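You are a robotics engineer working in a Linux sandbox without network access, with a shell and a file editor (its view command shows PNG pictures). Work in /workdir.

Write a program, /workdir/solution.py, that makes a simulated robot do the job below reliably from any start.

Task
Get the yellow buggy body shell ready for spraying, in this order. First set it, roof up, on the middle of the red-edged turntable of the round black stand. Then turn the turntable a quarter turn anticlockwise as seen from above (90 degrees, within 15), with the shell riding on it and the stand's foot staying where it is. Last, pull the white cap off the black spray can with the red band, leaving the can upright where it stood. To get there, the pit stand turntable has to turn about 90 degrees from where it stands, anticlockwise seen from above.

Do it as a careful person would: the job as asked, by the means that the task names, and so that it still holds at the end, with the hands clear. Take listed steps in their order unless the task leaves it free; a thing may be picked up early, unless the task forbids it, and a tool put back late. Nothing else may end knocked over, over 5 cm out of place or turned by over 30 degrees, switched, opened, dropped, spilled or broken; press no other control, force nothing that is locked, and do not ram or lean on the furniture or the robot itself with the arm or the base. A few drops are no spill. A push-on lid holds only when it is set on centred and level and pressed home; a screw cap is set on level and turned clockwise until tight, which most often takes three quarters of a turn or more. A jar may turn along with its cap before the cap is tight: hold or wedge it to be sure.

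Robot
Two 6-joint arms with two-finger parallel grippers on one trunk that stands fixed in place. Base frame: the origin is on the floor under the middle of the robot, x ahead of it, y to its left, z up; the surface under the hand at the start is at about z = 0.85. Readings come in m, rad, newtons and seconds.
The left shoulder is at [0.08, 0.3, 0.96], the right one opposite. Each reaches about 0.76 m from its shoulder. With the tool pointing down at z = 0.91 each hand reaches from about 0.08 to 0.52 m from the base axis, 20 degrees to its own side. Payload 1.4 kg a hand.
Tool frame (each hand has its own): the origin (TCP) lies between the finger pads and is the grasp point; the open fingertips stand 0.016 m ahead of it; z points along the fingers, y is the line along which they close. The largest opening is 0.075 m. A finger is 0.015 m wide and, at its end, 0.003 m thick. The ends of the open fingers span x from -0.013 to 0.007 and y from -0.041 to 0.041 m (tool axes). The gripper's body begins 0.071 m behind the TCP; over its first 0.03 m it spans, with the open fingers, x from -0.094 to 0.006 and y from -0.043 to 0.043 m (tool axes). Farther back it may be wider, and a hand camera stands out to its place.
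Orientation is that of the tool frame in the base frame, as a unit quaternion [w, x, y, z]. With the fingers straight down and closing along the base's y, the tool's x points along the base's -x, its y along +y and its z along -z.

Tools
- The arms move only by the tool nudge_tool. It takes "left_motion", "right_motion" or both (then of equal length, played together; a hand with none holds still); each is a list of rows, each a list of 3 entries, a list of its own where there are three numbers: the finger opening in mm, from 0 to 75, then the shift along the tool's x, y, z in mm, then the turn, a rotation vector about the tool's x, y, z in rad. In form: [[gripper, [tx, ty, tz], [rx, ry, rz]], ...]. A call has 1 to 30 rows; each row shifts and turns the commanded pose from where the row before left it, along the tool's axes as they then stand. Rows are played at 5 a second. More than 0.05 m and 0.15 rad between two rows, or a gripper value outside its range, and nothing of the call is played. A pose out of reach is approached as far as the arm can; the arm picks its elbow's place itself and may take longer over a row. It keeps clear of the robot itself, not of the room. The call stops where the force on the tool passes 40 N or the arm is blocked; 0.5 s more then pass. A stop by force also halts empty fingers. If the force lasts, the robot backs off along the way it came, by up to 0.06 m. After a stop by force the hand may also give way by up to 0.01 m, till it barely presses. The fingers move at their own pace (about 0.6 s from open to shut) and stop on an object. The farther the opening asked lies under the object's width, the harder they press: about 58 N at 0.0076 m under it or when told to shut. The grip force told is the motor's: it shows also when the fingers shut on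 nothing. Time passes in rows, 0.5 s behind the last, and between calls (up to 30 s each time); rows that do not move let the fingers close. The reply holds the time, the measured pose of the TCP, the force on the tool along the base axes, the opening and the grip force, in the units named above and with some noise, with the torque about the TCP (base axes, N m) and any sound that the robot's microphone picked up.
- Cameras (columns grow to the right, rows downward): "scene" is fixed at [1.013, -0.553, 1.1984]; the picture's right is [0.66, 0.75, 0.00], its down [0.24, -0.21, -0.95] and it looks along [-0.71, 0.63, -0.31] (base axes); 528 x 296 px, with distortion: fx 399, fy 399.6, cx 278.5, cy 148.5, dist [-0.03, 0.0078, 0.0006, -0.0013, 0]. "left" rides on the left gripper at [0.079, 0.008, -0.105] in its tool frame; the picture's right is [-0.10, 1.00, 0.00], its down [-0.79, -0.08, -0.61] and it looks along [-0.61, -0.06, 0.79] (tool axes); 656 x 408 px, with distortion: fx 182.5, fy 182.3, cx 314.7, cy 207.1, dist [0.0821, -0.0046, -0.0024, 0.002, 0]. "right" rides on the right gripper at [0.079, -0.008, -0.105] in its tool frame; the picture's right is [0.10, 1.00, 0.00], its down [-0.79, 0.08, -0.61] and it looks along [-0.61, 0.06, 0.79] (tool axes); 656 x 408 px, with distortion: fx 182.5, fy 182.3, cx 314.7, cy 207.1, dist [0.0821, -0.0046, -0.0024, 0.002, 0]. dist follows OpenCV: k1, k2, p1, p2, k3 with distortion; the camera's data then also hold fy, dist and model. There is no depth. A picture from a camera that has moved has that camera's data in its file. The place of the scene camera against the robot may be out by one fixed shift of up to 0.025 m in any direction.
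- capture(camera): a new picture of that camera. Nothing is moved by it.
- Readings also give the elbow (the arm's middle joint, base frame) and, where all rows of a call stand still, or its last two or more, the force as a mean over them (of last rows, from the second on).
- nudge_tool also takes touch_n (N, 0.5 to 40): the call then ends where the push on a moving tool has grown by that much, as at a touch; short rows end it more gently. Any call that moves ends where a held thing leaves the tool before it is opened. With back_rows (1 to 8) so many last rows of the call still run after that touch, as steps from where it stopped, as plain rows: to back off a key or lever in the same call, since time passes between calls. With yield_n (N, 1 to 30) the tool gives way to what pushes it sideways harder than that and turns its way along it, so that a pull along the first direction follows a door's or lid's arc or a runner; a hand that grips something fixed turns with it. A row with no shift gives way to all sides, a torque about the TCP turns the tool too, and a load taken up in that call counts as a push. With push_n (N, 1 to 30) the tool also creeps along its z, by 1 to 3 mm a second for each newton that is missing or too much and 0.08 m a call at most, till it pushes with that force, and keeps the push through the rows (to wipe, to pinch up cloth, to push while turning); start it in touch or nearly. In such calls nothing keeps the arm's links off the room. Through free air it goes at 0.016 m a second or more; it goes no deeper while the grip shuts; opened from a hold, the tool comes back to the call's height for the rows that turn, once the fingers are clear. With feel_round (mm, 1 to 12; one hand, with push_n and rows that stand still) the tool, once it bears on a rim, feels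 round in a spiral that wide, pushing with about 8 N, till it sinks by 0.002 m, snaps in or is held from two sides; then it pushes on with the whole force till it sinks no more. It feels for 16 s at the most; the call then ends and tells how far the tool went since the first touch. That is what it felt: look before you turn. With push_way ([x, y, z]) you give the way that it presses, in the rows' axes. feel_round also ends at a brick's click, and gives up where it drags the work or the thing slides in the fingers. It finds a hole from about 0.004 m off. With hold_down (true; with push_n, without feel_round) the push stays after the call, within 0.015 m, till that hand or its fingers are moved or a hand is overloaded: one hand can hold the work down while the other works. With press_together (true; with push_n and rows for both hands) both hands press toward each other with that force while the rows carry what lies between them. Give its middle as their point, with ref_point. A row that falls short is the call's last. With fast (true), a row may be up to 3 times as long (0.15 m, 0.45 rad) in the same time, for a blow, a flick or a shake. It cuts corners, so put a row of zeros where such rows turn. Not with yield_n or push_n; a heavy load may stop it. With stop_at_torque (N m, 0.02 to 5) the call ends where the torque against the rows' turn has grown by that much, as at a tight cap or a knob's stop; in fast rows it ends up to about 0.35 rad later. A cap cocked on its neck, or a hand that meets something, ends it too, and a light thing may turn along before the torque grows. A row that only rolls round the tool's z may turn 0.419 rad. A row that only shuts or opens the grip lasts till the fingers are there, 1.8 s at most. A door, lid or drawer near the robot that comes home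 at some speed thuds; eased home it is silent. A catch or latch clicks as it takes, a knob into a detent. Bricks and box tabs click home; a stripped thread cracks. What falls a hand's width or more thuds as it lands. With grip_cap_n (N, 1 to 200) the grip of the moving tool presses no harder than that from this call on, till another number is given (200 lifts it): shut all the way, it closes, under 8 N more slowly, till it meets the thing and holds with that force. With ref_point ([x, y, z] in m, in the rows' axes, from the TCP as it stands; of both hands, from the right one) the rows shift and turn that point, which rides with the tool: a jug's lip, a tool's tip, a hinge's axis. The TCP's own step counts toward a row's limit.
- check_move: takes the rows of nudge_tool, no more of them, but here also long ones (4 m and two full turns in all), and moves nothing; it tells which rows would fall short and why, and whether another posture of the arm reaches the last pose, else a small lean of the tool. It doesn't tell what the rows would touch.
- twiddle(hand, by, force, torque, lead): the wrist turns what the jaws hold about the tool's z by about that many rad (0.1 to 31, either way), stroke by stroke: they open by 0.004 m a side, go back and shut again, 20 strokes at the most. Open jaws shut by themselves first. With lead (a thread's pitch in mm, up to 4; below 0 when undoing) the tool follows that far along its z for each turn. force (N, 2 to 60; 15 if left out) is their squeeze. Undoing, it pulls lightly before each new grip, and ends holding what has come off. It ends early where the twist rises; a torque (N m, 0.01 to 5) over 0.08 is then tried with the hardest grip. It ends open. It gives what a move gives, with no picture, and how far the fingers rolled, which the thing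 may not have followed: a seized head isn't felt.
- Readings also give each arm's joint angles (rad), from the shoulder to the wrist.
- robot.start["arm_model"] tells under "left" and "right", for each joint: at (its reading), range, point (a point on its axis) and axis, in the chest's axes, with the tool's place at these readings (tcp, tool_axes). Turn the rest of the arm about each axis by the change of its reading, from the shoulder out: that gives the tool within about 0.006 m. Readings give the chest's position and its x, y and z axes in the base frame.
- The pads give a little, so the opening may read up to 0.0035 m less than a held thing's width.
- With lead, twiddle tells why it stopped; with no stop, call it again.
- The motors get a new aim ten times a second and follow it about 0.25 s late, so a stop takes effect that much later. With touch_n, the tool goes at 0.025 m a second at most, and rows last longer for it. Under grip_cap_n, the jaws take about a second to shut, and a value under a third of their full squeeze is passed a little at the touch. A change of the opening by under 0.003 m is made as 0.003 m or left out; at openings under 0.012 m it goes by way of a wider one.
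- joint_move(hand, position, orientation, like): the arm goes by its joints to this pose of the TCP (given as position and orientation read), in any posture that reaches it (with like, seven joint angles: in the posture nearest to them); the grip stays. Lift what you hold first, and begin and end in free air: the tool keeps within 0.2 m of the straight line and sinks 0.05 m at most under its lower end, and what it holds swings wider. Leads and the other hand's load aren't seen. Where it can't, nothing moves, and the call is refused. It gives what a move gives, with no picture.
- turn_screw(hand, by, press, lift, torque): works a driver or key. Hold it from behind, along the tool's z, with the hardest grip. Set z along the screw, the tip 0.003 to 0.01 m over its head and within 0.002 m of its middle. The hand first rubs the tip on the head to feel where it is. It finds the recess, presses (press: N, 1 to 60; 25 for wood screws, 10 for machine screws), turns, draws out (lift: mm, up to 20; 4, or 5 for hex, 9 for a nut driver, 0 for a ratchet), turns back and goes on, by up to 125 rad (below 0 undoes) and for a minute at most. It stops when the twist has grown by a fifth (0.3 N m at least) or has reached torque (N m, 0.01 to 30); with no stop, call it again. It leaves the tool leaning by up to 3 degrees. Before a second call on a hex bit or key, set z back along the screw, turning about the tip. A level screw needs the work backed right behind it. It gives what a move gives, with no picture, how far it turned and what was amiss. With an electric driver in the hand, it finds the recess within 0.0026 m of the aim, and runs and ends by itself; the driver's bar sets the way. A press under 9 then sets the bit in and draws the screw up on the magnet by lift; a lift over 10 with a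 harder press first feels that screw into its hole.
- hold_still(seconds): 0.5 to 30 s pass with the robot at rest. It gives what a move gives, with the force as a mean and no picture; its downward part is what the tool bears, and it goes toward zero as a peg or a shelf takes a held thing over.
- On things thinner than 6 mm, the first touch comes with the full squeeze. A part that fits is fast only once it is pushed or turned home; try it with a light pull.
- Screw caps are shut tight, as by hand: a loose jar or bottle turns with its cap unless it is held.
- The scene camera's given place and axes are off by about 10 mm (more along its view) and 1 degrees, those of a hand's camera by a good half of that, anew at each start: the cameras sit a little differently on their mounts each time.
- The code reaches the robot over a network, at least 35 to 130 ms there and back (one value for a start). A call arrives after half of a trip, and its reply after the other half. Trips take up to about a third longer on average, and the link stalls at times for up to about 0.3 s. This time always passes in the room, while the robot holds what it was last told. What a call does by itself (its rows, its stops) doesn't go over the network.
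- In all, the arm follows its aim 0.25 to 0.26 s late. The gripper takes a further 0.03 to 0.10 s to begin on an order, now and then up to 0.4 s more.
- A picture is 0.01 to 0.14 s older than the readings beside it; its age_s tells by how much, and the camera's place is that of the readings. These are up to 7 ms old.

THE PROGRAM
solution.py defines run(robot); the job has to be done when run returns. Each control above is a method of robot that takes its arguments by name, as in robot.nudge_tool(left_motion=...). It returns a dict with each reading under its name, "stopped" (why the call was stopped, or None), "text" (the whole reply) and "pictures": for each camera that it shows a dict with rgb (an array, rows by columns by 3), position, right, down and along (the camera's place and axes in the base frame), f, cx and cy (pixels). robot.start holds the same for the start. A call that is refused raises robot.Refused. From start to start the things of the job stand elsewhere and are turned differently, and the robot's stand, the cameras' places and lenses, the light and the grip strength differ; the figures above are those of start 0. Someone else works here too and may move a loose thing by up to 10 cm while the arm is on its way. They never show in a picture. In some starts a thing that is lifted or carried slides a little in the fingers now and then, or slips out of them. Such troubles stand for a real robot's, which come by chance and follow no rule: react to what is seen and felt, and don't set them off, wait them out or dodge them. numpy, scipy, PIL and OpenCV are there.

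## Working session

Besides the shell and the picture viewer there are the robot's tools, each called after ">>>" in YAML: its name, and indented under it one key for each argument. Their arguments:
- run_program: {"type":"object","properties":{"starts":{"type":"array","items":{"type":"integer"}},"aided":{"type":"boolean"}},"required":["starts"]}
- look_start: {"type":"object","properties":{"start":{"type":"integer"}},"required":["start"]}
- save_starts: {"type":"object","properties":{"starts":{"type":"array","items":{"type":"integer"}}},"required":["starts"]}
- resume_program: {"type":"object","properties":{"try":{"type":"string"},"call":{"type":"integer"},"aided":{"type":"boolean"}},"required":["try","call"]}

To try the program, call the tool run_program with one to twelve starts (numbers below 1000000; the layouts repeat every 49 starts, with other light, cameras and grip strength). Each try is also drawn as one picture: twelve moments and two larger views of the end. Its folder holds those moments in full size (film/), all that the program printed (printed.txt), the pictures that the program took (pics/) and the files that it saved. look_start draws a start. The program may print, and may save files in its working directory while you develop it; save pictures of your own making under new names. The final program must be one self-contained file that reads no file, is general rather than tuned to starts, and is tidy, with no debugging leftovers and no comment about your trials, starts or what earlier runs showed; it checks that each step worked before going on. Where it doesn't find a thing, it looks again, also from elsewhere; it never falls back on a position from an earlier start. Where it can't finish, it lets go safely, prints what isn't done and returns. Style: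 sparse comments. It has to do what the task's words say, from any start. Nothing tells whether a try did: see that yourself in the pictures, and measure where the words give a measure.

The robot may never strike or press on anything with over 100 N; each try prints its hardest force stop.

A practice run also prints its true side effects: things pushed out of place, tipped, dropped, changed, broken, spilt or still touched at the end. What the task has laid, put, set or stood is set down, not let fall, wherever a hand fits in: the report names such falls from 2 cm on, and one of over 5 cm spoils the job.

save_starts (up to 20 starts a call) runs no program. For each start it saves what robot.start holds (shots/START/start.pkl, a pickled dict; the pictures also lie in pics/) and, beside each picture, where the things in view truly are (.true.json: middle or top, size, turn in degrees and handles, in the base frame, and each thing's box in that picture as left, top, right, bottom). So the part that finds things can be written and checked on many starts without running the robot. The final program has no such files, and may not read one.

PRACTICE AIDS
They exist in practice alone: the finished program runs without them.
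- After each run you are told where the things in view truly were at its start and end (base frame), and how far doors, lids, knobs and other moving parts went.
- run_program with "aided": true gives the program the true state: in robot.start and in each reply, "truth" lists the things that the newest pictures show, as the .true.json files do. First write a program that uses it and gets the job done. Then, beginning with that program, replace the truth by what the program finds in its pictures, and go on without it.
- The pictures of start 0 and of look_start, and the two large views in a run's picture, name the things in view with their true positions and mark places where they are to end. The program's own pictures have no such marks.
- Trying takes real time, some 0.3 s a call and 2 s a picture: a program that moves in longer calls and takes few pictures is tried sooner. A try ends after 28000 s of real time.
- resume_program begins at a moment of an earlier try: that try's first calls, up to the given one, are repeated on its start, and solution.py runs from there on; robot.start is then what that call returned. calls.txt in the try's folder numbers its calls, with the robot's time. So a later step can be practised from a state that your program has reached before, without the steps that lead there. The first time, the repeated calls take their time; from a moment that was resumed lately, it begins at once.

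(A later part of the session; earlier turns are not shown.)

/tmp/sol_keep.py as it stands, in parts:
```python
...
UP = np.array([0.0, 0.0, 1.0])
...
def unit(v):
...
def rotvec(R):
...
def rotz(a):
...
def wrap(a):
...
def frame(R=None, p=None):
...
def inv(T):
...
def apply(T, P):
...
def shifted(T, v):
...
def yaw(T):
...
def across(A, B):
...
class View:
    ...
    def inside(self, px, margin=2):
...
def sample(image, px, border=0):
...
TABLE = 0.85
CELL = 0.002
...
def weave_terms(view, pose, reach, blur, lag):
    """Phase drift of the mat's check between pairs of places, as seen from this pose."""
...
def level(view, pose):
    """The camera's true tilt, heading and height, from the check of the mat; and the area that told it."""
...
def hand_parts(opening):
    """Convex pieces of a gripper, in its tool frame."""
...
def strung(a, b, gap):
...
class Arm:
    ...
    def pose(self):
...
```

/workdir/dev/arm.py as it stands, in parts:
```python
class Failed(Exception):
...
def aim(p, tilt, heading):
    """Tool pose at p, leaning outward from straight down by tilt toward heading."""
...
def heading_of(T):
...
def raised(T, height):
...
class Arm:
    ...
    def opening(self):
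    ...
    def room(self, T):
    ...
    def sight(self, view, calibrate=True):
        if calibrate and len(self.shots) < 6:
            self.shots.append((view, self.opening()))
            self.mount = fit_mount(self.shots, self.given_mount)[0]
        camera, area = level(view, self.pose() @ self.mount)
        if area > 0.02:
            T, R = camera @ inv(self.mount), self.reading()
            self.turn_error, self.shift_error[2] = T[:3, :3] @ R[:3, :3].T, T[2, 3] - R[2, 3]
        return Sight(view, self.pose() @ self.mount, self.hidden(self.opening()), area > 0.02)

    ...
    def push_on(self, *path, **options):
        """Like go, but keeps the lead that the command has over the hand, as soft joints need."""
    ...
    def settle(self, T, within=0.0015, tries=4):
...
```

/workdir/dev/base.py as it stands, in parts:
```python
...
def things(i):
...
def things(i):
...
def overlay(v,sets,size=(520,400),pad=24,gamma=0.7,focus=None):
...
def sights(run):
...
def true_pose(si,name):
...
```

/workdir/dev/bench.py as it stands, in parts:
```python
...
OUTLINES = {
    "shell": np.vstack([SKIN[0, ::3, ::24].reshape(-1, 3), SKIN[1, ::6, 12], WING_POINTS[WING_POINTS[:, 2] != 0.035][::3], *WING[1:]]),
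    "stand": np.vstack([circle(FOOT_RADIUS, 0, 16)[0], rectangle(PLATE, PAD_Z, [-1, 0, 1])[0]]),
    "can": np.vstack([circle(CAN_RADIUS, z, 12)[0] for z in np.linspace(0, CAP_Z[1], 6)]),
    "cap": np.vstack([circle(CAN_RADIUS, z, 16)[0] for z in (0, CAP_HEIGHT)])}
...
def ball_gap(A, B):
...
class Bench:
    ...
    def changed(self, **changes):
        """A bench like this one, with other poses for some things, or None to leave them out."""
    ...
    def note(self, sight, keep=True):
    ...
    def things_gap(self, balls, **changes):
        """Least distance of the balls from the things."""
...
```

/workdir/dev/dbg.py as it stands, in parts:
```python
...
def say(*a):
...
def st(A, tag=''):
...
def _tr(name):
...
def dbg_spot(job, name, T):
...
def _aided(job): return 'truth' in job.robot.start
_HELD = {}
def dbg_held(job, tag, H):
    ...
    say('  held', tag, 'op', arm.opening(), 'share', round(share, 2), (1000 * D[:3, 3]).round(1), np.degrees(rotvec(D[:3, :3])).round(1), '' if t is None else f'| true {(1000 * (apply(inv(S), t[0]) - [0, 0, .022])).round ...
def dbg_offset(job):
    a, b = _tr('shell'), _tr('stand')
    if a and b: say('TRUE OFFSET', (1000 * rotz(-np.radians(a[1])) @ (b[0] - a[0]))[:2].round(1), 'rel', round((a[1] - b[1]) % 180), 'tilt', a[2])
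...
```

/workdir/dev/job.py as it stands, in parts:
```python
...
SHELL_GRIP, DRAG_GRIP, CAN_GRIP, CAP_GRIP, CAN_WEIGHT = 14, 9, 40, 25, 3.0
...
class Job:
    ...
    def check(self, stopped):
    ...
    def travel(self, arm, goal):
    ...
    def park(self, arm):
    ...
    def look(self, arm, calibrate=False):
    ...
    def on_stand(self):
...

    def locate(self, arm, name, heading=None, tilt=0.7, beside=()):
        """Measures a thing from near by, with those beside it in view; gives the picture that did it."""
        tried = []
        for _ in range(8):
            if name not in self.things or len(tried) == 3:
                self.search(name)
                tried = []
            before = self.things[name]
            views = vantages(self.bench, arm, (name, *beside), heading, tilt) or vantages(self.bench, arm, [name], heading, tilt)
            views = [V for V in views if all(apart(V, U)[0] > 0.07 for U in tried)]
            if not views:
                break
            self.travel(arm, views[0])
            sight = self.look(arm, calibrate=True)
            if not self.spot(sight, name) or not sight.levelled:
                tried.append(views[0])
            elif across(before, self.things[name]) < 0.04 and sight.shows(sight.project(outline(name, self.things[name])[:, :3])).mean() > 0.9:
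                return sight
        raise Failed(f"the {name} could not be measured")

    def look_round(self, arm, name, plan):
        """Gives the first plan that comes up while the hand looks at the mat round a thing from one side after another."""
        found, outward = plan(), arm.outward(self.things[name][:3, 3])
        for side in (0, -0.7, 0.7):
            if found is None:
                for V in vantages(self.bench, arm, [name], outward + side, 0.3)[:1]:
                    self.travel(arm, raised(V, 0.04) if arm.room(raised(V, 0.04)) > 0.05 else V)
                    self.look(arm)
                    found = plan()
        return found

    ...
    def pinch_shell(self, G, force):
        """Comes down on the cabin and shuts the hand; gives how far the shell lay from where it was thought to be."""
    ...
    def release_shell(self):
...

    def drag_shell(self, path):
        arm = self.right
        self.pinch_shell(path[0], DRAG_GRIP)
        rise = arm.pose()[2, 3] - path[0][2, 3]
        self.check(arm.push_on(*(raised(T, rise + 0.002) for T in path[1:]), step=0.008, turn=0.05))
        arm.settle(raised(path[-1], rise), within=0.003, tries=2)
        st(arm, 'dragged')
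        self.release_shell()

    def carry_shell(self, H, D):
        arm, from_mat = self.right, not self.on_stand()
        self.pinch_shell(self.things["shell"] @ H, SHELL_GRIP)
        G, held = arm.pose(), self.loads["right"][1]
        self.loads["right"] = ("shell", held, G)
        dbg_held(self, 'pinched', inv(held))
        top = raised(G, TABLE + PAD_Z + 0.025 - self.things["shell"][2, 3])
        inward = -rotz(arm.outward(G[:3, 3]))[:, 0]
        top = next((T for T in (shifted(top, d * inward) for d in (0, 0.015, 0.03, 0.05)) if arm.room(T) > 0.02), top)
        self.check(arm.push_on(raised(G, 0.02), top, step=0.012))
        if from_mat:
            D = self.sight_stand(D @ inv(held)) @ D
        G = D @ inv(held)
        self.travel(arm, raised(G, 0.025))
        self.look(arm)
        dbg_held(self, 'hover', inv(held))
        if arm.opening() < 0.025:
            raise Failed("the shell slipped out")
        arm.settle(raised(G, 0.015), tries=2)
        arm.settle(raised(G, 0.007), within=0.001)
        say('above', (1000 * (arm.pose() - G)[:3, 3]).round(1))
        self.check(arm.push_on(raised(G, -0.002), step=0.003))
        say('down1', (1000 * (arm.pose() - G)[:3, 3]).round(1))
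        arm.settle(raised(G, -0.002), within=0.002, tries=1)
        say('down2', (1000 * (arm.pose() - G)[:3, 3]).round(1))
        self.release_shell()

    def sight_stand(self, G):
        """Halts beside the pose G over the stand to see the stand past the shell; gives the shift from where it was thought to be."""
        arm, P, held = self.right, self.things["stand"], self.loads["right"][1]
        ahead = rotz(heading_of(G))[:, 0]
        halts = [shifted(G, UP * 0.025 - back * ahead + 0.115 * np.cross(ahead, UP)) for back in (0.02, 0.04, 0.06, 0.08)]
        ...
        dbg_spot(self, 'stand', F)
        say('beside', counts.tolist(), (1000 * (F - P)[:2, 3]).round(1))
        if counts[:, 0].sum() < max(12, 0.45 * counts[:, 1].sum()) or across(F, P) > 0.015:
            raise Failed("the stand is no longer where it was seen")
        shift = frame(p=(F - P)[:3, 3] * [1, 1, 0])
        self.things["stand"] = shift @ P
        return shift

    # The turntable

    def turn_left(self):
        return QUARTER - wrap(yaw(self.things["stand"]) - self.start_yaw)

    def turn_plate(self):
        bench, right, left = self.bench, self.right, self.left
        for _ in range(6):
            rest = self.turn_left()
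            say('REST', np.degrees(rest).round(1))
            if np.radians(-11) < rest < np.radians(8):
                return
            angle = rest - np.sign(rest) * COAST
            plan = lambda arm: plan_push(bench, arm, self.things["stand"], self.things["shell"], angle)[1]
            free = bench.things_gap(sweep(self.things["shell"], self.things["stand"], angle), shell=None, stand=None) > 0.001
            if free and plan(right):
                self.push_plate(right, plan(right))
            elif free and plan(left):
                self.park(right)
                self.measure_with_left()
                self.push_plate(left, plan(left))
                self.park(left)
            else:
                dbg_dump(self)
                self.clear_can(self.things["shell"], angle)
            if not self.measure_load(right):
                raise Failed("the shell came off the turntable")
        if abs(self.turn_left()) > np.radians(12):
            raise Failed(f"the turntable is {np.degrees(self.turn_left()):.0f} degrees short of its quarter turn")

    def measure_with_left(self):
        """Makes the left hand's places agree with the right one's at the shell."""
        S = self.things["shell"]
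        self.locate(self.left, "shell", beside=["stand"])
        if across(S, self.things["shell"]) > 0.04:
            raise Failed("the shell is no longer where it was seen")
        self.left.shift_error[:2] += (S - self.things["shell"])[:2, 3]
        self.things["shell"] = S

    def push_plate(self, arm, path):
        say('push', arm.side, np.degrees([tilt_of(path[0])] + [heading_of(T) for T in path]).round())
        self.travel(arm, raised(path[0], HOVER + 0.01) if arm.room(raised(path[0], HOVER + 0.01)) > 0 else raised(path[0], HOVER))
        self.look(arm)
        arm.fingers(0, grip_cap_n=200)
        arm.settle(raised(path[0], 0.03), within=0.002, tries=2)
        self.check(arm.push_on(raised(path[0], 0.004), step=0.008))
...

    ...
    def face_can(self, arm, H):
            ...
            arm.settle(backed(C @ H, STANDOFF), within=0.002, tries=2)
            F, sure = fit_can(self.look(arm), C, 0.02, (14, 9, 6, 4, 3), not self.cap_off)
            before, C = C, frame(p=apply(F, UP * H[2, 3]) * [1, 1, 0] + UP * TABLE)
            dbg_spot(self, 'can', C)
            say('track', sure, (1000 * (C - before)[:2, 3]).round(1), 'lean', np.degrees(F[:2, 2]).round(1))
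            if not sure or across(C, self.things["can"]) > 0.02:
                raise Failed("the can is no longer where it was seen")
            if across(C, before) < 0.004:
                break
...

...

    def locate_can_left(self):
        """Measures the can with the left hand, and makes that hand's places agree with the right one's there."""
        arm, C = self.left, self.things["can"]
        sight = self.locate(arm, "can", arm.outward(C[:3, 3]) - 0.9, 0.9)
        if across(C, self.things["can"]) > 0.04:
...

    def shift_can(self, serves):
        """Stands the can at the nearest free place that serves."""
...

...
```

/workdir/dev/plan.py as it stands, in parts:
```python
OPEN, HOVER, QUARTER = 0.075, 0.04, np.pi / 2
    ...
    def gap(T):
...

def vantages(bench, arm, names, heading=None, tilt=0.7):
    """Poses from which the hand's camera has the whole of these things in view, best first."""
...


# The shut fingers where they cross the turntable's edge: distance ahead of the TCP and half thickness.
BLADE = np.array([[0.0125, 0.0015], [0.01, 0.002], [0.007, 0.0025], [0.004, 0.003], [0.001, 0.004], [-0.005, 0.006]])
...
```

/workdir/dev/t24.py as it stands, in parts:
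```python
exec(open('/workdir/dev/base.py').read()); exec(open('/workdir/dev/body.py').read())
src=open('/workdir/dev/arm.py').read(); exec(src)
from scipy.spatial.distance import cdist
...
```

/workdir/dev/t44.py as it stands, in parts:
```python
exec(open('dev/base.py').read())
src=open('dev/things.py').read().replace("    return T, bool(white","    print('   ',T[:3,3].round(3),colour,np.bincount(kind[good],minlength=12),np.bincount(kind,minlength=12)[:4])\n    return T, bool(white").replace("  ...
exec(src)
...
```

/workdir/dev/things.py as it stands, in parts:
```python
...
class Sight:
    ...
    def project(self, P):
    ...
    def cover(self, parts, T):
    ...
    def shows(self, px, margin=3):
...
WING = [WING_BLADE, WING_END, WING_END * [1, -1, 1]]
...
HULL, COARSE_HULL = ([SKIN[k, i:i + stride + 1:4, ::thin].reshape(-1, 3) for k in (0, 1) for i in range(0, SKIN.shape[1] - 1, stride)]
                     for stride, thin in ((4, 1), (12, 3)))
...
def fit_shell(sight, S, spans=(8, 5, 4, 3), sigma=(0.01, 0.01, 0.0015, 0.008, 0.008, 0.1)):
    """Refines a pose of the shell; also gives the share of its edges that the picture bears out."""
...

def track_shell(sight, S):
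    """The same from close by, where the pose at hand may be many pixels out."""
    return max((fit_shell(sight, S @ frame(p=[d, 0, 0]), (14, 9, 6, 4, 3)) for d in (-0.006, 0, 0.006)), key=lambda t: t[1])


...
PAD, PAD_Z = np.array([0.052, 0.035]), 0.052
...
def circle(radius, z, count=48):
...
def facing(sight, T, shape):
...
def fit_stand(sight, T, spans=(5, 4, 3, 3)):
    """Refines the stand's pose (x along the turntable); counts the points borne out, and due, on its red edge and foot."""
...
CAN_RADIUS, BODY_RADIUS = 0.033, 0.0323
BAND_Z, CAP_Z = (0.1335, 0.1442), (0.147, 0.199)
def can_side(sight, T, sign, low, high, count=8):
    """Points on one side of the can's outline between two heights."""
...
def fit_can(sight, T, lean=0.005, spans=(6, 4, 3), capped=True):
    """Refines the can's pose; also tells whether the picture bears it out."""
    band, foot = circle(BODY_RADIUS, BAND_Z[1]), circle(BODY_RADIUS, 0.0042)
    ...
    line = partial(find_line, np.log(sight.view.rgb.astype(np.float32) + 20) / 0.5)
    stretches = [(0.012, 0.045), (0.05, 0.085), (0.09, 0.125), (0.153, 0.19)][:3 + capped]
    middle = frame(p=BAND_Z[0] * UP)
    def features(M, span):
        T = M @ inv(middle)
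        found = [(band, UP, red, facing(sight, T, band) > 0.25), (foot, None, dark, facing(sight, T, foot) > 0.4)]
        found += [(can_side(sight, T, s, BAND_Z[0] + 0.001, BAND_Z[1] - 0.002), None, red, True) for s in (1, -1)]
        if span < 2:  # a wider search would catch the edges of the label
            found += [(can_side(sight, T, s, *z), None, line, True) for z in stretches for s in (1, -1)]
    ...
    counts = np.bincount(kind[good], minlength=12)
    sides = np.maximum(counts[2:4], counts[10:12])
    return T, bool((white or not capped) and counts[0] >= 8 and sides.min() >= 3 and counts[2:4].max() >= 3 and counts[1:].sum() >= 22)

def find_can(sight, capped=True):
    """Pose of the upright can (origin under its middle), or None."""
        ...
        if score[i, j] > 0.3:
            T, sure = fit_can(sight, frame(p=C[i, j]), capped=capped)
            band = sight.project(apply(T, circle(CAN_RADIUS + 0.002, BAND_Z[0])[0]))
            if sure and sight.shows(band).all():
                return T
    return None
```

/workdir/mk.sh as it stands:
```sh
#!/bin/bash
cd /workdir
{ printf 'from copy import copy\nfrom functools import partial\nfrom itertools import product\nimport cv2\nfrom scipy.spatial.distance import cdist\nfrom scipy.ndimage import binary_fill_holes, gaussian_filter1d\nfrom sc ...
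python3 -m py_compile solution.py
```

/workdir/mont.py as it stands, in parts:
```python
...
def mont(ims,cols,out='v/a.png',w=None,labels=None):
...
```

```bash
cd /workdir && cat > dev/t62.py <<'EOF'
exec(open('dev/base.py').read())
for run in ['022_start18','022_start8','022_start17','021_start7','020_start23','020_start6']:
  Z=sights(run)
  for k in range(len(Z)):
    if Z[k].levelled: continue
    si=Z[k]; P,a=level(si.view,si.pose)
    if a<0.001: continue
    rows,_=weave_terms(si.view,P,2.8,0.009,0.06); J,w=rows[:,:4],rows[:,5]; sp=0.012*np.sqrt(60)
    C=np.linalg.inv((J.T*(w/sp**2/30))@J+np.diag(1/np.array([.06,.06,.06,.012])**2)); s=np.sqrt(np.diag(C))
    print(run,k,si.z['side'],'h %.3f'%(si.pose[2,3]-TABLE),'area %.4f'%a,np.degrees(rotvec(P[:3,:3]@si.pose[:3,:3].T)).round(1),(1000*(P-si.pose)[2,3]).round(1),'sig',np.degrees(s[:3]).round(2),(1000*s[3]).round(1))
EOF
python3 dev/t62.py
```

```text
022_start18 7 right h 0.121 area 0.0127 [-1.  -0.1  2.2] -4.6 sig [0.3  0.29 0.47] 2.1
022_start18 8 right h 0.222 area 0.0188 [-1.1  0.3  1.8] -2.5 sig [0.38 0.38 0.36] 3.1
022_start18 9 right h 0.159 area 0.0193 [-2.6  1.2  1. ] 0.9 sig [0.33 0.29 0.33] 2.1
022_start18 19 right h 0.123 area 0.0129 [-0.9 -0.1  2.3] -4.2 sig [0.3  0.29 0.46] 2.1
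022_start18 20 right h 0.223 area 0.0185 [-1.1  0.4  2. ] -2.1 sig [0.38 0.38 0.36] 3.1
022_start18 21 right h 0.163 area 0.0194 [-2.5  1.3  1.1] 0.9 sig [0.33 0.29 0.33] 2.1
022_start18 31 right h 0.122 area 0.0126 [-0.9 -0.1  2.2] -4.7 sig [0.3  0.29 0.46] 2.1
022_start18 32 right h 0.221 area 0.0185 [-1.2  0.3  1.9] -2.3 sig [0.38 0.38 0.36] 3.1
022_start18 33 right h 0.161 area 0.0194 [-2.6  1.2  1. ] 0.6 sig [0.33 0.29 0.33] 2.1
022_start18 43 right h 0.122 area 0.0127 [-0.9 -0.1  2.2] -4.2 sig [0.3  0.3  0.47] 2.1
022_start18 44 right h 0.222 area 0.0189 [-1.2  0.3  1.8] -2.6 sig [0.38 0.38 0.35] 3.1
022_start18 45 right h 0.160 area 0.0191 [-2.7  1.2  0.9] 1.3 sig [0.33 0.3  0.33] 2.1
022_start8 12 right h 0.101 area 0.0185 [-0.4  0.8  0.3] -0.7 sig [0.24 0.25 0.36] 1.7
022_start8 15 right h 0.068 area 0.0191 [0.1 2.7 0.9] 12.2 sig [0.18 0.19 0.34] 0.9
022_start17 12 right h 0.051 area 0.0081 [0.2 0.8 0.1] -0.9 sig [0.75 0.84 0.81] 2.5
022_start17 20 right h 0.175 area 0.0036 [ 1.3  1.4 -0.7] 2.5 sig [1.92 1.72 3.04] 10.5
022_start17 24 left h 0.136 area 0.0161 [1.1 0.5 0.4] 10.0 sig [0.29 0.29 0.4 ] 2.5
022_start17 25 left h 0.226 area 0.0047 [-1.4  0.8 -1.5] 2.3 sig [1.32 1.23 1.44] 9.2
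022_start17 27 right h 0.114 area 0.0198 [ 1.7  1.7 -0.9] -3.0 sig [0.21 0.27 0.4 ] 1.6
021_start7 6 right h 0.060 area 0.0152 [0.  0.5 0.8] 2.1 sig [0.19 0.3  0.41] 0.9
020_start23 9 right h 0.051 area 0.0099 [ 0.6  0.3 -0. ] 2.0 sig [0.69 0.49 0.74] 1.6
020_start23 17 right h 0.218 area 0.0087 [1.  0.5 1.6] 1.4 sig [0.77 0.7  0.78] 7.0
020_start23 18 right h 0.217 area 0.0096 [1.1 0.5 1.6] 1.3 sig [0.69 0.65 0.72] 6.2
020_start6 9 right h 0.055 area 0.0056 [0.8 0.4 0. ] -0.2 sig [1.24 1.15 1.19] 3.7
020_start6 19 left h 0.117 area 0.0172 [-1.2 -1.2  1.3] 0.5 sig [0.22 0.28 0.42] 2.0
020_start6 23 right h 0.209 area 0.0100 [ 0.  -1.1 -2.1] -5.9 sig [0.57 0.56 0.65] 4.7
020_start6 24 right h 0.207 area 0.0121 [ 0.1 -0.9 -1.9] -5.9 sig [0.47 0.45 0.53] 4.0
```

```bash
cd /workdir && cat > dev/t63.py <<'EOF'
exec(open('dev/base.py').read())
src=open('dev/things.py').read().replace("    sides = np.maximum","    global CN; CN=(counts.tolist(),np.bincount(kind,minlength=12).tolist(),colour)\n    sides = np.maximum"); exec(src)
ims=[]
for run,ks in [('022_start18',[13,25,37]),('022_start17',[6,7])]:
  Z=sights(run)
  for k in ks:
    si=Z[k]; C=true_pose(si,'can')
    F,sure=fit_can(si,C,0.02,(14,9,6,4,3)); print(run,k,sure,CN,(1000*(apply(F,UP*.112)-apply(C,UP*.112))).round(1))
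    sets=[si.project(apply(F,s[0])) for s in [circle(BODY_RADIUS,BAND_Z[1]),circle(BODY_RADIUS,.0042)]+[can_side(si,F,s,.01,.144,30) for s in (1,-1)]+[can_side(si,F,s,.15,.19,10) for s in (1,-1)]]
    ims.append(overlay(si.view,sets,size=(380,700)))
mont(ims,5,w=310)
EOF
python3 dev/t63.py
```

```text
022_start18 13 False ([6, 5, 0, 8, 0, 0, 0, 0, 0, 8, 0, 0], [18, 15, 8, 8, 8, 8, 8, 8, 8, 8, 8, 8], array([127.5, 138.5, 152. ])) [-9.5 -4.7 -1.2]
022_start18 25 False ([10, 9, 5, 0, 0, 8, 0, 8, 0, 0, 8, 0], [18, 9, 8, 8, 8, 8, 8, 8, 8, 8, 8, 8], array([154., 158., 157.])) [-2.7  4.9 -2.8]
022_start18 37 False ([10, 3, 5, 0, 0, 8, 0, 8, 0, 0, 8, 0], [18, 3, 8, 8, 8, 8, 8, 8, 8, 8, 8, 8], array([167. , 167.5, 167.5])) [-2.8  5.5 -2.9]
022_start17 6 True ([16, 0, 8, 8, 0, 7, 0, 8, 0, 8, 8, 0], [18, 0, 8, 8, 8, 7, 8, 8, 8, 8, 8, 8], array([202. , 203.5, 212.5])) [10.   6.7 -5.3]
022_start17 7 True ([14, 0, 8, 8, 0, 7, 0, 8, 0, 8, 8, 8], [17, 0, 8, 8, 8, 7, 8, 8, 8, 8, 8, 8], array([195., 205., 218.])) [10.5  8.5 -5.4]
```

View /workdir/v/a.png

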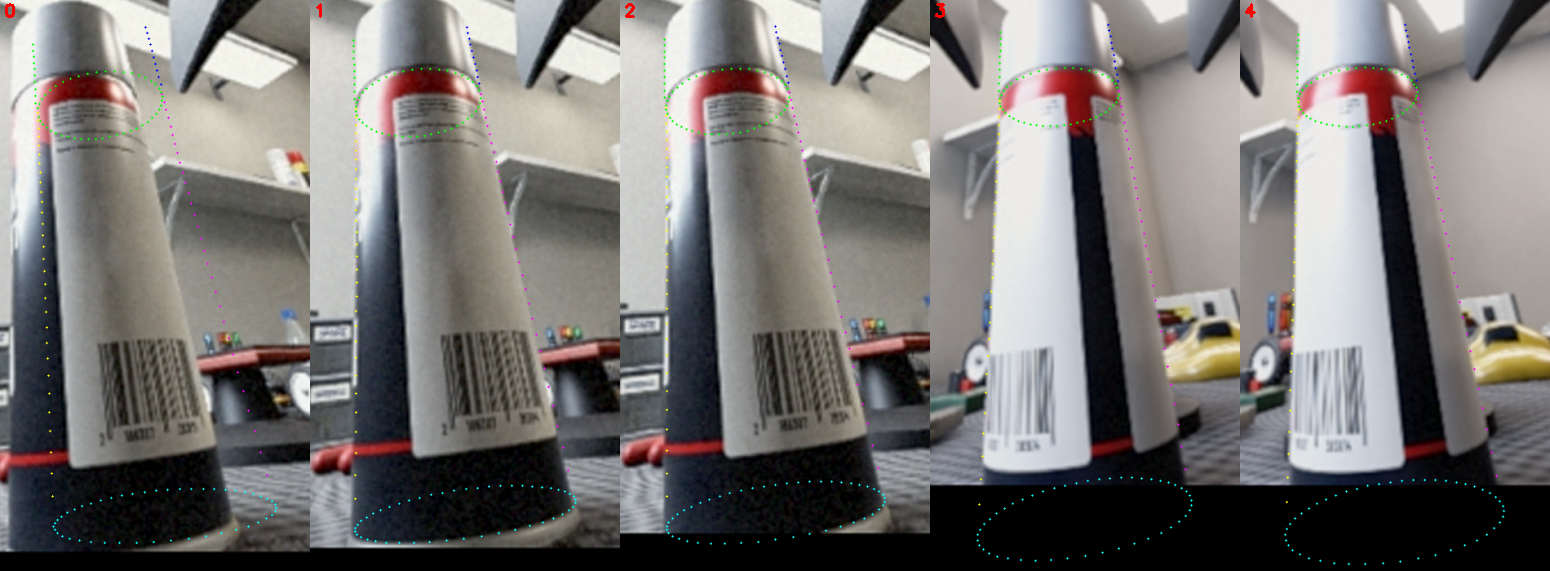

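```bash
cd /workdir && cp dev/job.py dev/job2.py && cp dev/things.py dev/things3.py && python3 - <<'EOF'
import re
p='dev/things.py'; s=open(p).read()
s=s.replace('''    """Refines the can's pose; also tells whether the picture bears it out."""''','''    """Refines the can's pose; also counts the points borne out: band and foot, then two sides each of band, body and cap."""''')
s=s.replace('''        found += [(can_side(sight, T, s, BAND_Z[0] + 0.001, BAND_Z[1] - 0.002), None, red, True) for s in (1, -1)]
''','''        found += [(can_side(sight, T, s, BAND_Z[0] + 0.001, BAND_Z[1] - 0.002), None, beside, True) for s in (1, -1)]
''')
s=s.replace('''    stretches = [(0.012''','''    beside = lambda px, n, span: red(px, n, min(span, 6))
    stretches = [(0.012''')
old=s[s.index("    T = M @ inv(middle)\n    cap = circle"):s.index("def find_can(")]
new='''    return M @ inv(middle), np.bincount(kind[good], minlength=12)


def track_can(sight, C, capped=True):
    """Pose of the can from close by, where glare may hide one side of its band; or None."""
    side = unit(np.cross(UP, C[:3, 3] - sight.pose[:3, 3]))
    fits = [fit_can(sight, shifted(C, d * side), 0.02, (14, 9, 6, 4, 3), capped) for d in (0, -0.006, 0.006, -0.012, 0.012)]
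    T, counts = max(fits, key=lambda fit: fit[1].sum() + min(fit[1][2::2].sum(), fit[1][3::2].sum()))
    return T if counts[0] >= 6 and min(counts[2::2].sum(), counts[3::2].sum()) >= 6 and counts.sum() >= 32 else None


def white_cap(sight, T):
    cap = circle(CAN_RADIUS, np.mean(CAP_Z))
    colour = np.median(sample(sight.view.rgb, sight.project(apply(T, cap[0][facing(sight, T, cap) > 0.5]))), axis=0)
    return colour.min() > max(50, 0.65 * colour.max())


'''
s=s.replace(old,new)
s=s.replace('''            T, sure = fit_can(sight, frame(p=C[i, j]), capped=capped)
            band = sight.project(apply(T, circle(CAN_RADIUS + 0.002, BAND_Z[0])[0]))
            if sure and sight.shows(band).all():
                return T
''','''            T, counts = fit_can(sight, frame(p=C[i, j]), capped=capped)
            sides = min(np.maximum(counts[2:4], counts[10:12]).min(), counts[2:4].max())
            whole = sight.shows(sight.project(apply(T, circle(CAN_RADIUS + 0.002, BAND_Z[0])[0]))).all()
            if counts[0] >= 8 and sides >= 3 and counts[1:].sum() >= 22 and whole and (not capped or white_cap(sight, T)):
                return T
''')
open(p,'w').write(s)

p='dev/arm.py'; s=open(p).read()
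s=s.replace("        if area > 0.02:\n","        if area > 0.006:\n").replace("self.hidden(self.opening()), area > 0.02)","self.hidden(self.opening()), area > 0.011)")
open(p,'w').write(s)

p='dev/plan.py'; s=open(p).read()
old=s[s.index("def vantages("):s.index("# The shut fingers")]
new='''def vantages(bench, arm, names, heading=None, tilt=0.7, busy=()):
    """Poses from which the hand's camera has the whole of these things in view, best first; busy are balls to keep clear of."""
    P = np.vstack([apply(bench.things[name], OUTLINES[name]) for name in names])
    centre, hidden = (P.max(0) + P.min(0)) / 2, cv2.dilate(arm.hidden(OPEN), np.ones((21, 21)))
    outward, mat = arm.outward(centre), bench.cells[::10, ::10][bench.bare[::10, ::10]]
    other = np.vstack([arm.other.balls(arm.other.pose(), OPEN), *busy])
    found = []
    for side, lean, dip in product(np.radians(range(-60, 61, 20)), (0.3, 0.5, 0.7, 0.9, 1.1), (0.2, 0.3, 0.4, 0.5)):
        T = aim(np.zeros(3), lean, outward + side)
        for far in (0.2, 0.225, 0.25, 0.28, 0.32, 0.37, 0.43):
            V = shifted(T, centre - far * aim(centre, lean + dip, outward + side)[:3, 2] - apply(T, arm.mount[:3, 3]))
            px = arm.lens.project(P, V @ arm.mount)
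            if not arm.lens.inside(px, 16).all() or sample(hidden, px).mean() > 0.03 or arm.room(V) < 0.1:
                continue
            balls, eye = arm.balls(V, OPEN), apply(V, arm.mount[:3, 3])
            lines = np.vstack([strung([*eye, 0], [*p, 0], 0.03) for p in P[::5]])
            if min(bench.gap(balls), ball_gap(balls, other)) > 0.035 and eye[2] > TABLE + 0.11:
                blocked = bench.things_gap(lines, **dict.fromkeys(names)) < 0.005
                off = abs(side if heading is None else wrap(outward + side - heading))
                near = mat[np.linalg.norm(mat - eye, axis=1) < min(2.8 * (eye[2] - TABLE), 0.36)]
                area = arm.lens.inside(arm.lens.project(near, V @ arm.mount)).sum() * (10 * CELL) ** 2
                found.append((far + 0.06 * off + 0.05 * abs(lean - tilt) + 0.15 * blocked + 6 * max(0.02 - area, 0), V))
                break
    return [V for _, V in sorted(found, key=lambda t: t[0])]


'''
s=s.replace(old,new); open(p,'w').write(s)

p='dev/job.py'; s=open(p).read()
s=s.replace('''    def locate(self, arm, name, heading=None, tilt=0.7, beside=()):''','''    def locate(self, arm, name, heading=None, tilt=0.7, beside=(), busy=(), **coming):''')
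s=s.replace('''            views = vantages(self.bench, arm, (name, *beside), heading, tilt) or vantages(self.bench, arm, [name], heading, tilt)
''','''            views = vantages(self.bench.changed(**coming), arm, (name, *beside), heading, tilt, busy)
            views = views or vantages(self.bench, arm, [name], heading, tilt, busy)
''')
s=s.replace('''    def look_round(self''','''    def align_left(self, name, *args, **options):
        """Measures a thing with the left hand, and makes that hand's places agree with the right one's there."""
        arm, T = self.left, self.things[name]
        sight = self.locate(arm, name, *args, **options)
        shift = (T - self.things[name])[:3, 3]
        if np.linalg.norm(shift) > 0.04:
            raise Failed(f"the {name} is no longer where it was seen")
        arm.shift_error += shift
        sight.pose, self.things[name], self.agreeing = shifted(sight.pose, shift), T, [self.right, arm]
        self.bench.note(sight)

    def look_round(self''')
old=s[s.index("    def drag_shell("):s.index("    # The turntable")]
new='''    def drag_shell(self, path):
        arm = self.right
        self.pinch_shell(path[0], DRAG_GRIP)
        rise = min(arm.pose()[2, 3] - path[0][2, 3], 0)
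        stopped = arm.push_on(*(raised(T, rise) for T in path[1:]), step=0.008, turn=0.05)
        if not stopped:
            arm.settle(raised(path[-1], rise), within=0.003, tries=2)
        st(arm, 'dragged')
        self.release_shell()

    def carry_shell(self, H, D):
        arm, G = self.right, self.things["shell"] @ H
        name, other = ("shell", "stand") if self.on_stand() else ("stand", "shell")
        busy = [arm.balls(raised(T, up), OPEN) for T, up in product((G, D @ H), (0, 0.07))]
        self.align_left(name, heading_of(D @ H) - QUARTER, beside=[other], busy=busy, shell=raised(D, 0.015))
        self.pinch_shell(G, SHELL_GRIP)
        G, held = arm.pose(), self.loads["right"][1]
        self.loads["right"] = ("shell", held, G)
        top = raised(G, TABLE + PAD_Z + 0.025 - self.things["shell"][2, 3])
        inward = -rotz(arm.outward(G[:3, 3]))[:, 0]
        top = next((T for T in (shifted(top, d * inward) for d in (0, 0.015, 0.03, 0.05)) if arm.room(T) > 0.02), top)
        self.check(arm.push_on(raised(G, 0.02), top, step=0.012))
        self.travel(arm, raised(D @ inv(held), 0.025))
        self.look(arm)
        G = self.line_up(D)
        arm.settle(raised(G, 0.007), within=0.001)
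        say('above', (1000 * (arm.pose() - G)[:3, 3]).round(1))
        self.check(arm.push_on(raised(G, -0.002), step=0.003))
        arm.settle(raised(G, -0.002), within=0.002, tries=1)
        say('down2', (1000 * (arm.pose() - G)[:3, 3]).round(1))
        self.release_shell()
        self.park(self.left)

    def line_up(self, D):
        """Brings the held shell over its place D while the left hand watches from the side; gives the pose that sets it down."""
        arm, P = self.right, self.things["stand"]
        _, held, home = self.loads["right"]
        for _ in range(3):
            arm.settle(raised(D @ inv(held), 0.015), tries=2)
            sight, S = self.look(self.left), arm.pose() @ held
            sight.cover(hand_parts(arm.opening()), arm.pose())
            F, share = track_shell(sight, S, sigma=(0.01, 0.01, 0.003, 0.05, 0.05, 0.05))
            sight.cover(HULL + WING, F)
            Q, counts = fit_stand(sight, P)
            miss = (F - S - Q + P)[:3, 3] * [1, 1, 0]
            dbg_watch(self, S, F, Q, share, counts)
            if arm.opening() < 0.025 or share < 0.35:
                raise Failed("the shell is not seen in the hand")
            if counts[:, 0].sum() < max(10, 0.4 * counts[:, 1].sum()):
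                raise Failed("the stand is no longer where it was seen")
            held = inv(arm.pose()) @ shifted(S, miss)
            self.loads["right"] = ("shell", held, home)
            if np.linalg.norm(miss) < 0.005:
                break
        return D @ inv(held)

'''
s=s.replace(old,new)
old=s[s.index("    def measure_with_left("):s.index("    def push_plate(")]
s=s.replace(old,'').replace("self.measure_with_left()",'self.align_left("shell", beside=["stand"])')
old=s[s.index("    def locate_can_left("):s.index("    def shift_can(")]
s=s.replace(old,'''    def locate_can_left(self):
        self.align_left("can", self.left.outward(self.things["can"][:3, 3]) - 0.9, 0.9)

''')
s=s.replace('''            F, sure = fit_can(self.look(arm), C, 0.02, (14, 9, 6, 4, 3), not self.cap_off)
            before, C = C, frame(p=apply(F, UP * H[2, 3]) * [1, 1, 0] + UP * TABLE)
            dbg_spot(self, 'can', C)
            say('track', sure, (1000 * (C - before)[:2, 3]).round(1), 'lean', np.degrees(F[:2, 2]).round(1))
            if not sure or across(C, self.things["can"]) > 0.02:
                raise Failed("the can is no longer where it was seen")
''','''            F = track_can(self.look(arm), C, not self.cap_off)
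            if F is None or across(F, self.things["can"]) > 0.025:
                raise Failed("the can is no longer where it was seen")
            before, C = C, frame(p=apply(F, UP * H[2, 3]) * [1, 1, 0] + UP * TABLE)
            dbg_spot(self, 'can', C)
            say('track', (1000 * (C - before)[:2, 3]).round(1), 'lean', np.degrees(F[:2, 2]).round(1))
''')
open(p,'w').write(s)

p='dev/things.py'; s=open(p).read()
s=s.replace('''def track_shell(sight, S):
    """The same from close by, where the pose at hand may be many pixels out."""
    return max((fit_shell(sight, S @ frame(p=[d, 0, 0]), (14, 9, 6, 4, 3)) for d in (-0.006, 0, 0.006)), key=lambda t: t[1])''','''def track_shell(sight, S, **options):
    """The same where the pose at hand may be many pixels out."""
    return max((fit_shell(sight, S @ frame(p=[d, 0, 0]), (14, 9, 6, 4, 3), **options) for d in (-0.006, 0, 0.006)), key=lambda t: t[1])''')
open(p,'w').write(s)

p='dev/dbg.py'; s=open(p).read()
old=s[s.index("_HELD = {}"):s.index("def dbg_offset")]
s=s.replace(old,'''def dbg_watch(job, S, F, Q, share, counts):
    P = job.things['stand']; D = inv(S) @ shifted(F, (P - Q)[:3, 3] * [1, 1, 0]); t, u = _tr('shell'), _tr('stand')
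    true = '' if t is None else f'| true {(1000 * (apply(inv(S), t[0] + (P[:3, 3] - u[0]) * [1, 1, 0]) - [0, 0, .022])).round(1)} tilt {t[2]} yaw {np.degrees(wrap(np.radians(t[1]) - yaw(S))):.1f}'
    say('  watch op', job.right.opening(), 'share', round(share, 2), counts.tolist(), 'stand', (1000 * (Q - P)[:2, 3]).round(1), 'miss', (1000 * D[:3, 3]).round(1), np.degrees(rotvec(D[:3, :3])).round(1), true)
''')
open(p,'w').write(s)
EOF
cat > dev/t63.py <<'EOF'
exec(open('dev/base.py').read())
import re
rng=np.random.default_rng(0)
for d in sorted(glob.glob('runs/0[12]*')):
    if not os.path.exists(d+'/sights.pkl'): continue
    L=open(d+'/log.txt').read().split('\n'); ks=[]
    for i,l in enumerate(L):
        if l.startswith('track'):
            for j in (i-1,i-2,i-3):
                m=re.match(r'#(\d+)',L[j])
                if m: ks.append(int(m[1])); break
    if not ks: continue
    Z=sights(d[5:])
    for k in ks[:5]:
        si=Z[k]
        try: C=true_pose(si,'can')
        except KeyError: continue
        out=[]
        for _ in range(5):
            F=track_can(si,shifted(C,[*rng.uniform(-.008,.008,2),0]))
            out.append('None' if F is None else str((1000*(apply(F,UP*.112)-apply(C,UP*.112)))[:2].round(0).astype(int).tolist()))
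        print(d[5:],k,si.z['side'],*out)
EOF
./mk.sh job && python3 dev/t63.py
```

```text
016_start4 17 right [-1, 2] [-1, 2] [-1, 2] [-1, 2] [-1, 2]
016_start4 18 right [-2, 1] [-2, 1] [-2, 1] [-2, 2] [-2, 1]
016_start4 19 left [-4, 4] [-5, 6] [-4, 4] [-4, 6] [-4, 4]
016_start4 22 right [0, 2] [0, 2] [0, 2] [0, 2] [0, 2]
016_start4 23 right [-3, 1] [-3, 1] [-3, 1] [-3, 1] [-3, 1]
020_start23 17 right [7, 6] [7, 6] [7, 6] [7, 7] [7, 5]
020_start23 18 right [6, 4] [6, 5] [6, 5] [7, 6] [6, 4]
020_start23 19 left [11, 14] [11, 14] [11, 14] [11, 14] [11, 14]
020_start23 20 left [10, 14] [10, 14] [10, 14] [10, 14] [10, 14]
020_start4 15 right [-1, 1] [-1, 2] [-1, 2] [-1, 3] [-1, 2]
020_start4 16 left [3, 2] [-2, 10] [-2, 10] [-2, 10] [-2, 10]
020_start6 23 right [-3, 0] [-3, 0] [-3, 2] [-3, 0] [-3, 1]
020_start6 24 right [-3, 2] [-3, 2] [-3, 1] [-3, 1] [-3, 2]
020_start6 25 left [6, 1] [6, 1] [6, 1] [6, 1] [6, 1]
020_start6 26 left [6, 2] [7, -2] [4, 6] [1, 13] [4, 6]
022_start17 6 left [10, 7] [10, 7] [10, 7] [10, 6] [10, 6]
022_start17 7 left [11, 8] [10, 9] [11, 8] [10, 9] [11, 8]
022_start17 20 right [1, 4] [1, 4] [1, 4] [1, 4] [1, 4]
022_start17 21 left [15, 6] [14, 7] [15, 6] [14, 7] [15, 7]
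022_start17 22 left [15, 5] [15, 5] [15, 5] [15, 5] [15, 5]
022_start18 13 left [-2, 6] [-2, 6] None [-2, 6] None
022_start18 25 left [-3, 5] [-3, 5] [-3, 5] [-3, 5] [-3, 5]
022_start18 37 left [5, 1] [-3, 6] [4, 2] [4, 2] [4, 2]
022_start18 49 left [-4, 6] [-4, 6] [-4, 6] [-4, 6] [-4, 6]
```

```bash
cd /workdir && cat > dev/t64.py <<'EOF'
exec(open('dev/base.py').read())
rng=np.random.default_rng(0); ims=[]
for run,k in [('020_start4',16),('020_start6',26),('022_start18',37),('022_start18',13)]:
    si=sights(run)[k]; C=true_pose(si,'can'); res={}
    for _ in range(24):
        F,c=fit_can(si,shifted(C,[*rng.uniform(-.012,.012,2),0]),0.02,(14,9,6,4,3))
        key=tuple(((1000*(apply(F,UP*.112)-apply(C,UP*.112)))[:2]/3).round().astype(int)*3)
        if key not in res or res[key][1].sum()<c.sum(): res[key]=(F,c)
    top=sorted(res.items(),key=lambda t:-t[1][1].sum())[:4]
    for key,(F,c) in top: print(run,k,list(map(int,key)),c.tolist(),c.sum(),np.degrees(F[:2,2]).round(1),'z',round(1000*(F[2,3]-TABLE),1))
    for key,(F,c) in (top[0],top[2]):
        sets=[si.project(apply(F,s[0])) for s in [circle(BODY_RADIUS,BAND_Z[1]),circle(BODY_RADIUS,.0042)]+[can_side(si,F,s,.01,.144,20) for s in (1,-1)]+[can_side(si,F,s,.15,.19,6) for s in (1,-1)]]
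        ims.append(overlay(si.view,sets,size=(380,620),pad=40))
mont(ims,4,w=380)
EOF
python3 dev/t64.py
```

```text
020_start4 16 [-3, 9] [13, 3, 8, 8, 8, 8, 8, 8, 8, 8, 8, 8] 96 [0.6 0.6] z -3.6
020_start4 16 [3, 3] [14, 3, 6, 8, 8, 8, 8, 8, 8, 8, 8, 8] 95 [0.9 0.5] z 4.8
020_start4 16 [0, 6] [11, 0, 7, 8, 8, 8, 8, 8, 8, 8, 8, 8] 90 [0.3 1.4] z 1.4
020_start4 16 [-18, -9] [6, 5, 0, 8, 0, 0, 0, 0, 0, 8, 0, 0] 27 [0.3 0. ] z 3.9
020_start6 26 [0, 12] [13, 0, 8, 7, 8, 0, 0, 0, 8, 0, 8, 8] 60 [-1.1 -0.4] z -4.8
020_start6 26 [6, -3] [12, 8, 8, 0, 4, 0, 0, 0, 8, 8, 8, 0] 56 [-0.5 -0.4] z 4.6
020_start6 26 [9, -3] [11, 8, 8, 0, 1, 0, 0, 0, 8, 8, 8, 0] 52 [-0.4 -0.4] z 4.6
020_start6 26 [6, 3] [12, 0, 8, 0, 8, 0, 0, 0, 8, 8, 8, 0] 52 [-0.6 -0.4] z 2.2
022_start18 37 [3, 3] [11, 0, 7, 0, 8, 8, 0, 8, 0, 0, 8, 0] 50 [-0.4  0.1] z 3.1
022_start18 37 [6, 0] [11, 0, 7, 0, 8, 8, 0, 8, 0, 0, 8, 0] 50 [-0.4  0.2] z 4.1
022_start18 37 [-3, 6] [10, 3, 3, 0, 0, 8, 0, 8, 0, 0, 8, 0] 40 [ 0.2 -0. ] z -2.9
022_start18 37 [0, -9] [8, 0, 0, 8, 8, 0, 0, 8, 0, 8, 0, 0] 40 [-0.3 -0.4] z 3.6
022_start18 13 [-3, 9] [12, 4, 5, 0, 8, 0, 0, 0, 0, 0, 8, 0] 37 [-0.4 -0.6] z -1.9
022_start18 13 [-12, -3] [8, 4, 0, 8, 0, 0, 0, 8, 0, 8, 0, 0] 36 [-0.1 -0.2] z -1.0
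022_start18 13 [-15, -3] [8, 4, 0, 8, 0, 0, 0, 8, 0, 8, 0, 0] 36 [-0.1 -0.2] z -0.7
022_start18 13 [6, -12] [6, 7, 0, 3, 0, 0, 0, 8, 0, 8, 0, 0] 32 [-0.   0.1] z -4.1
```

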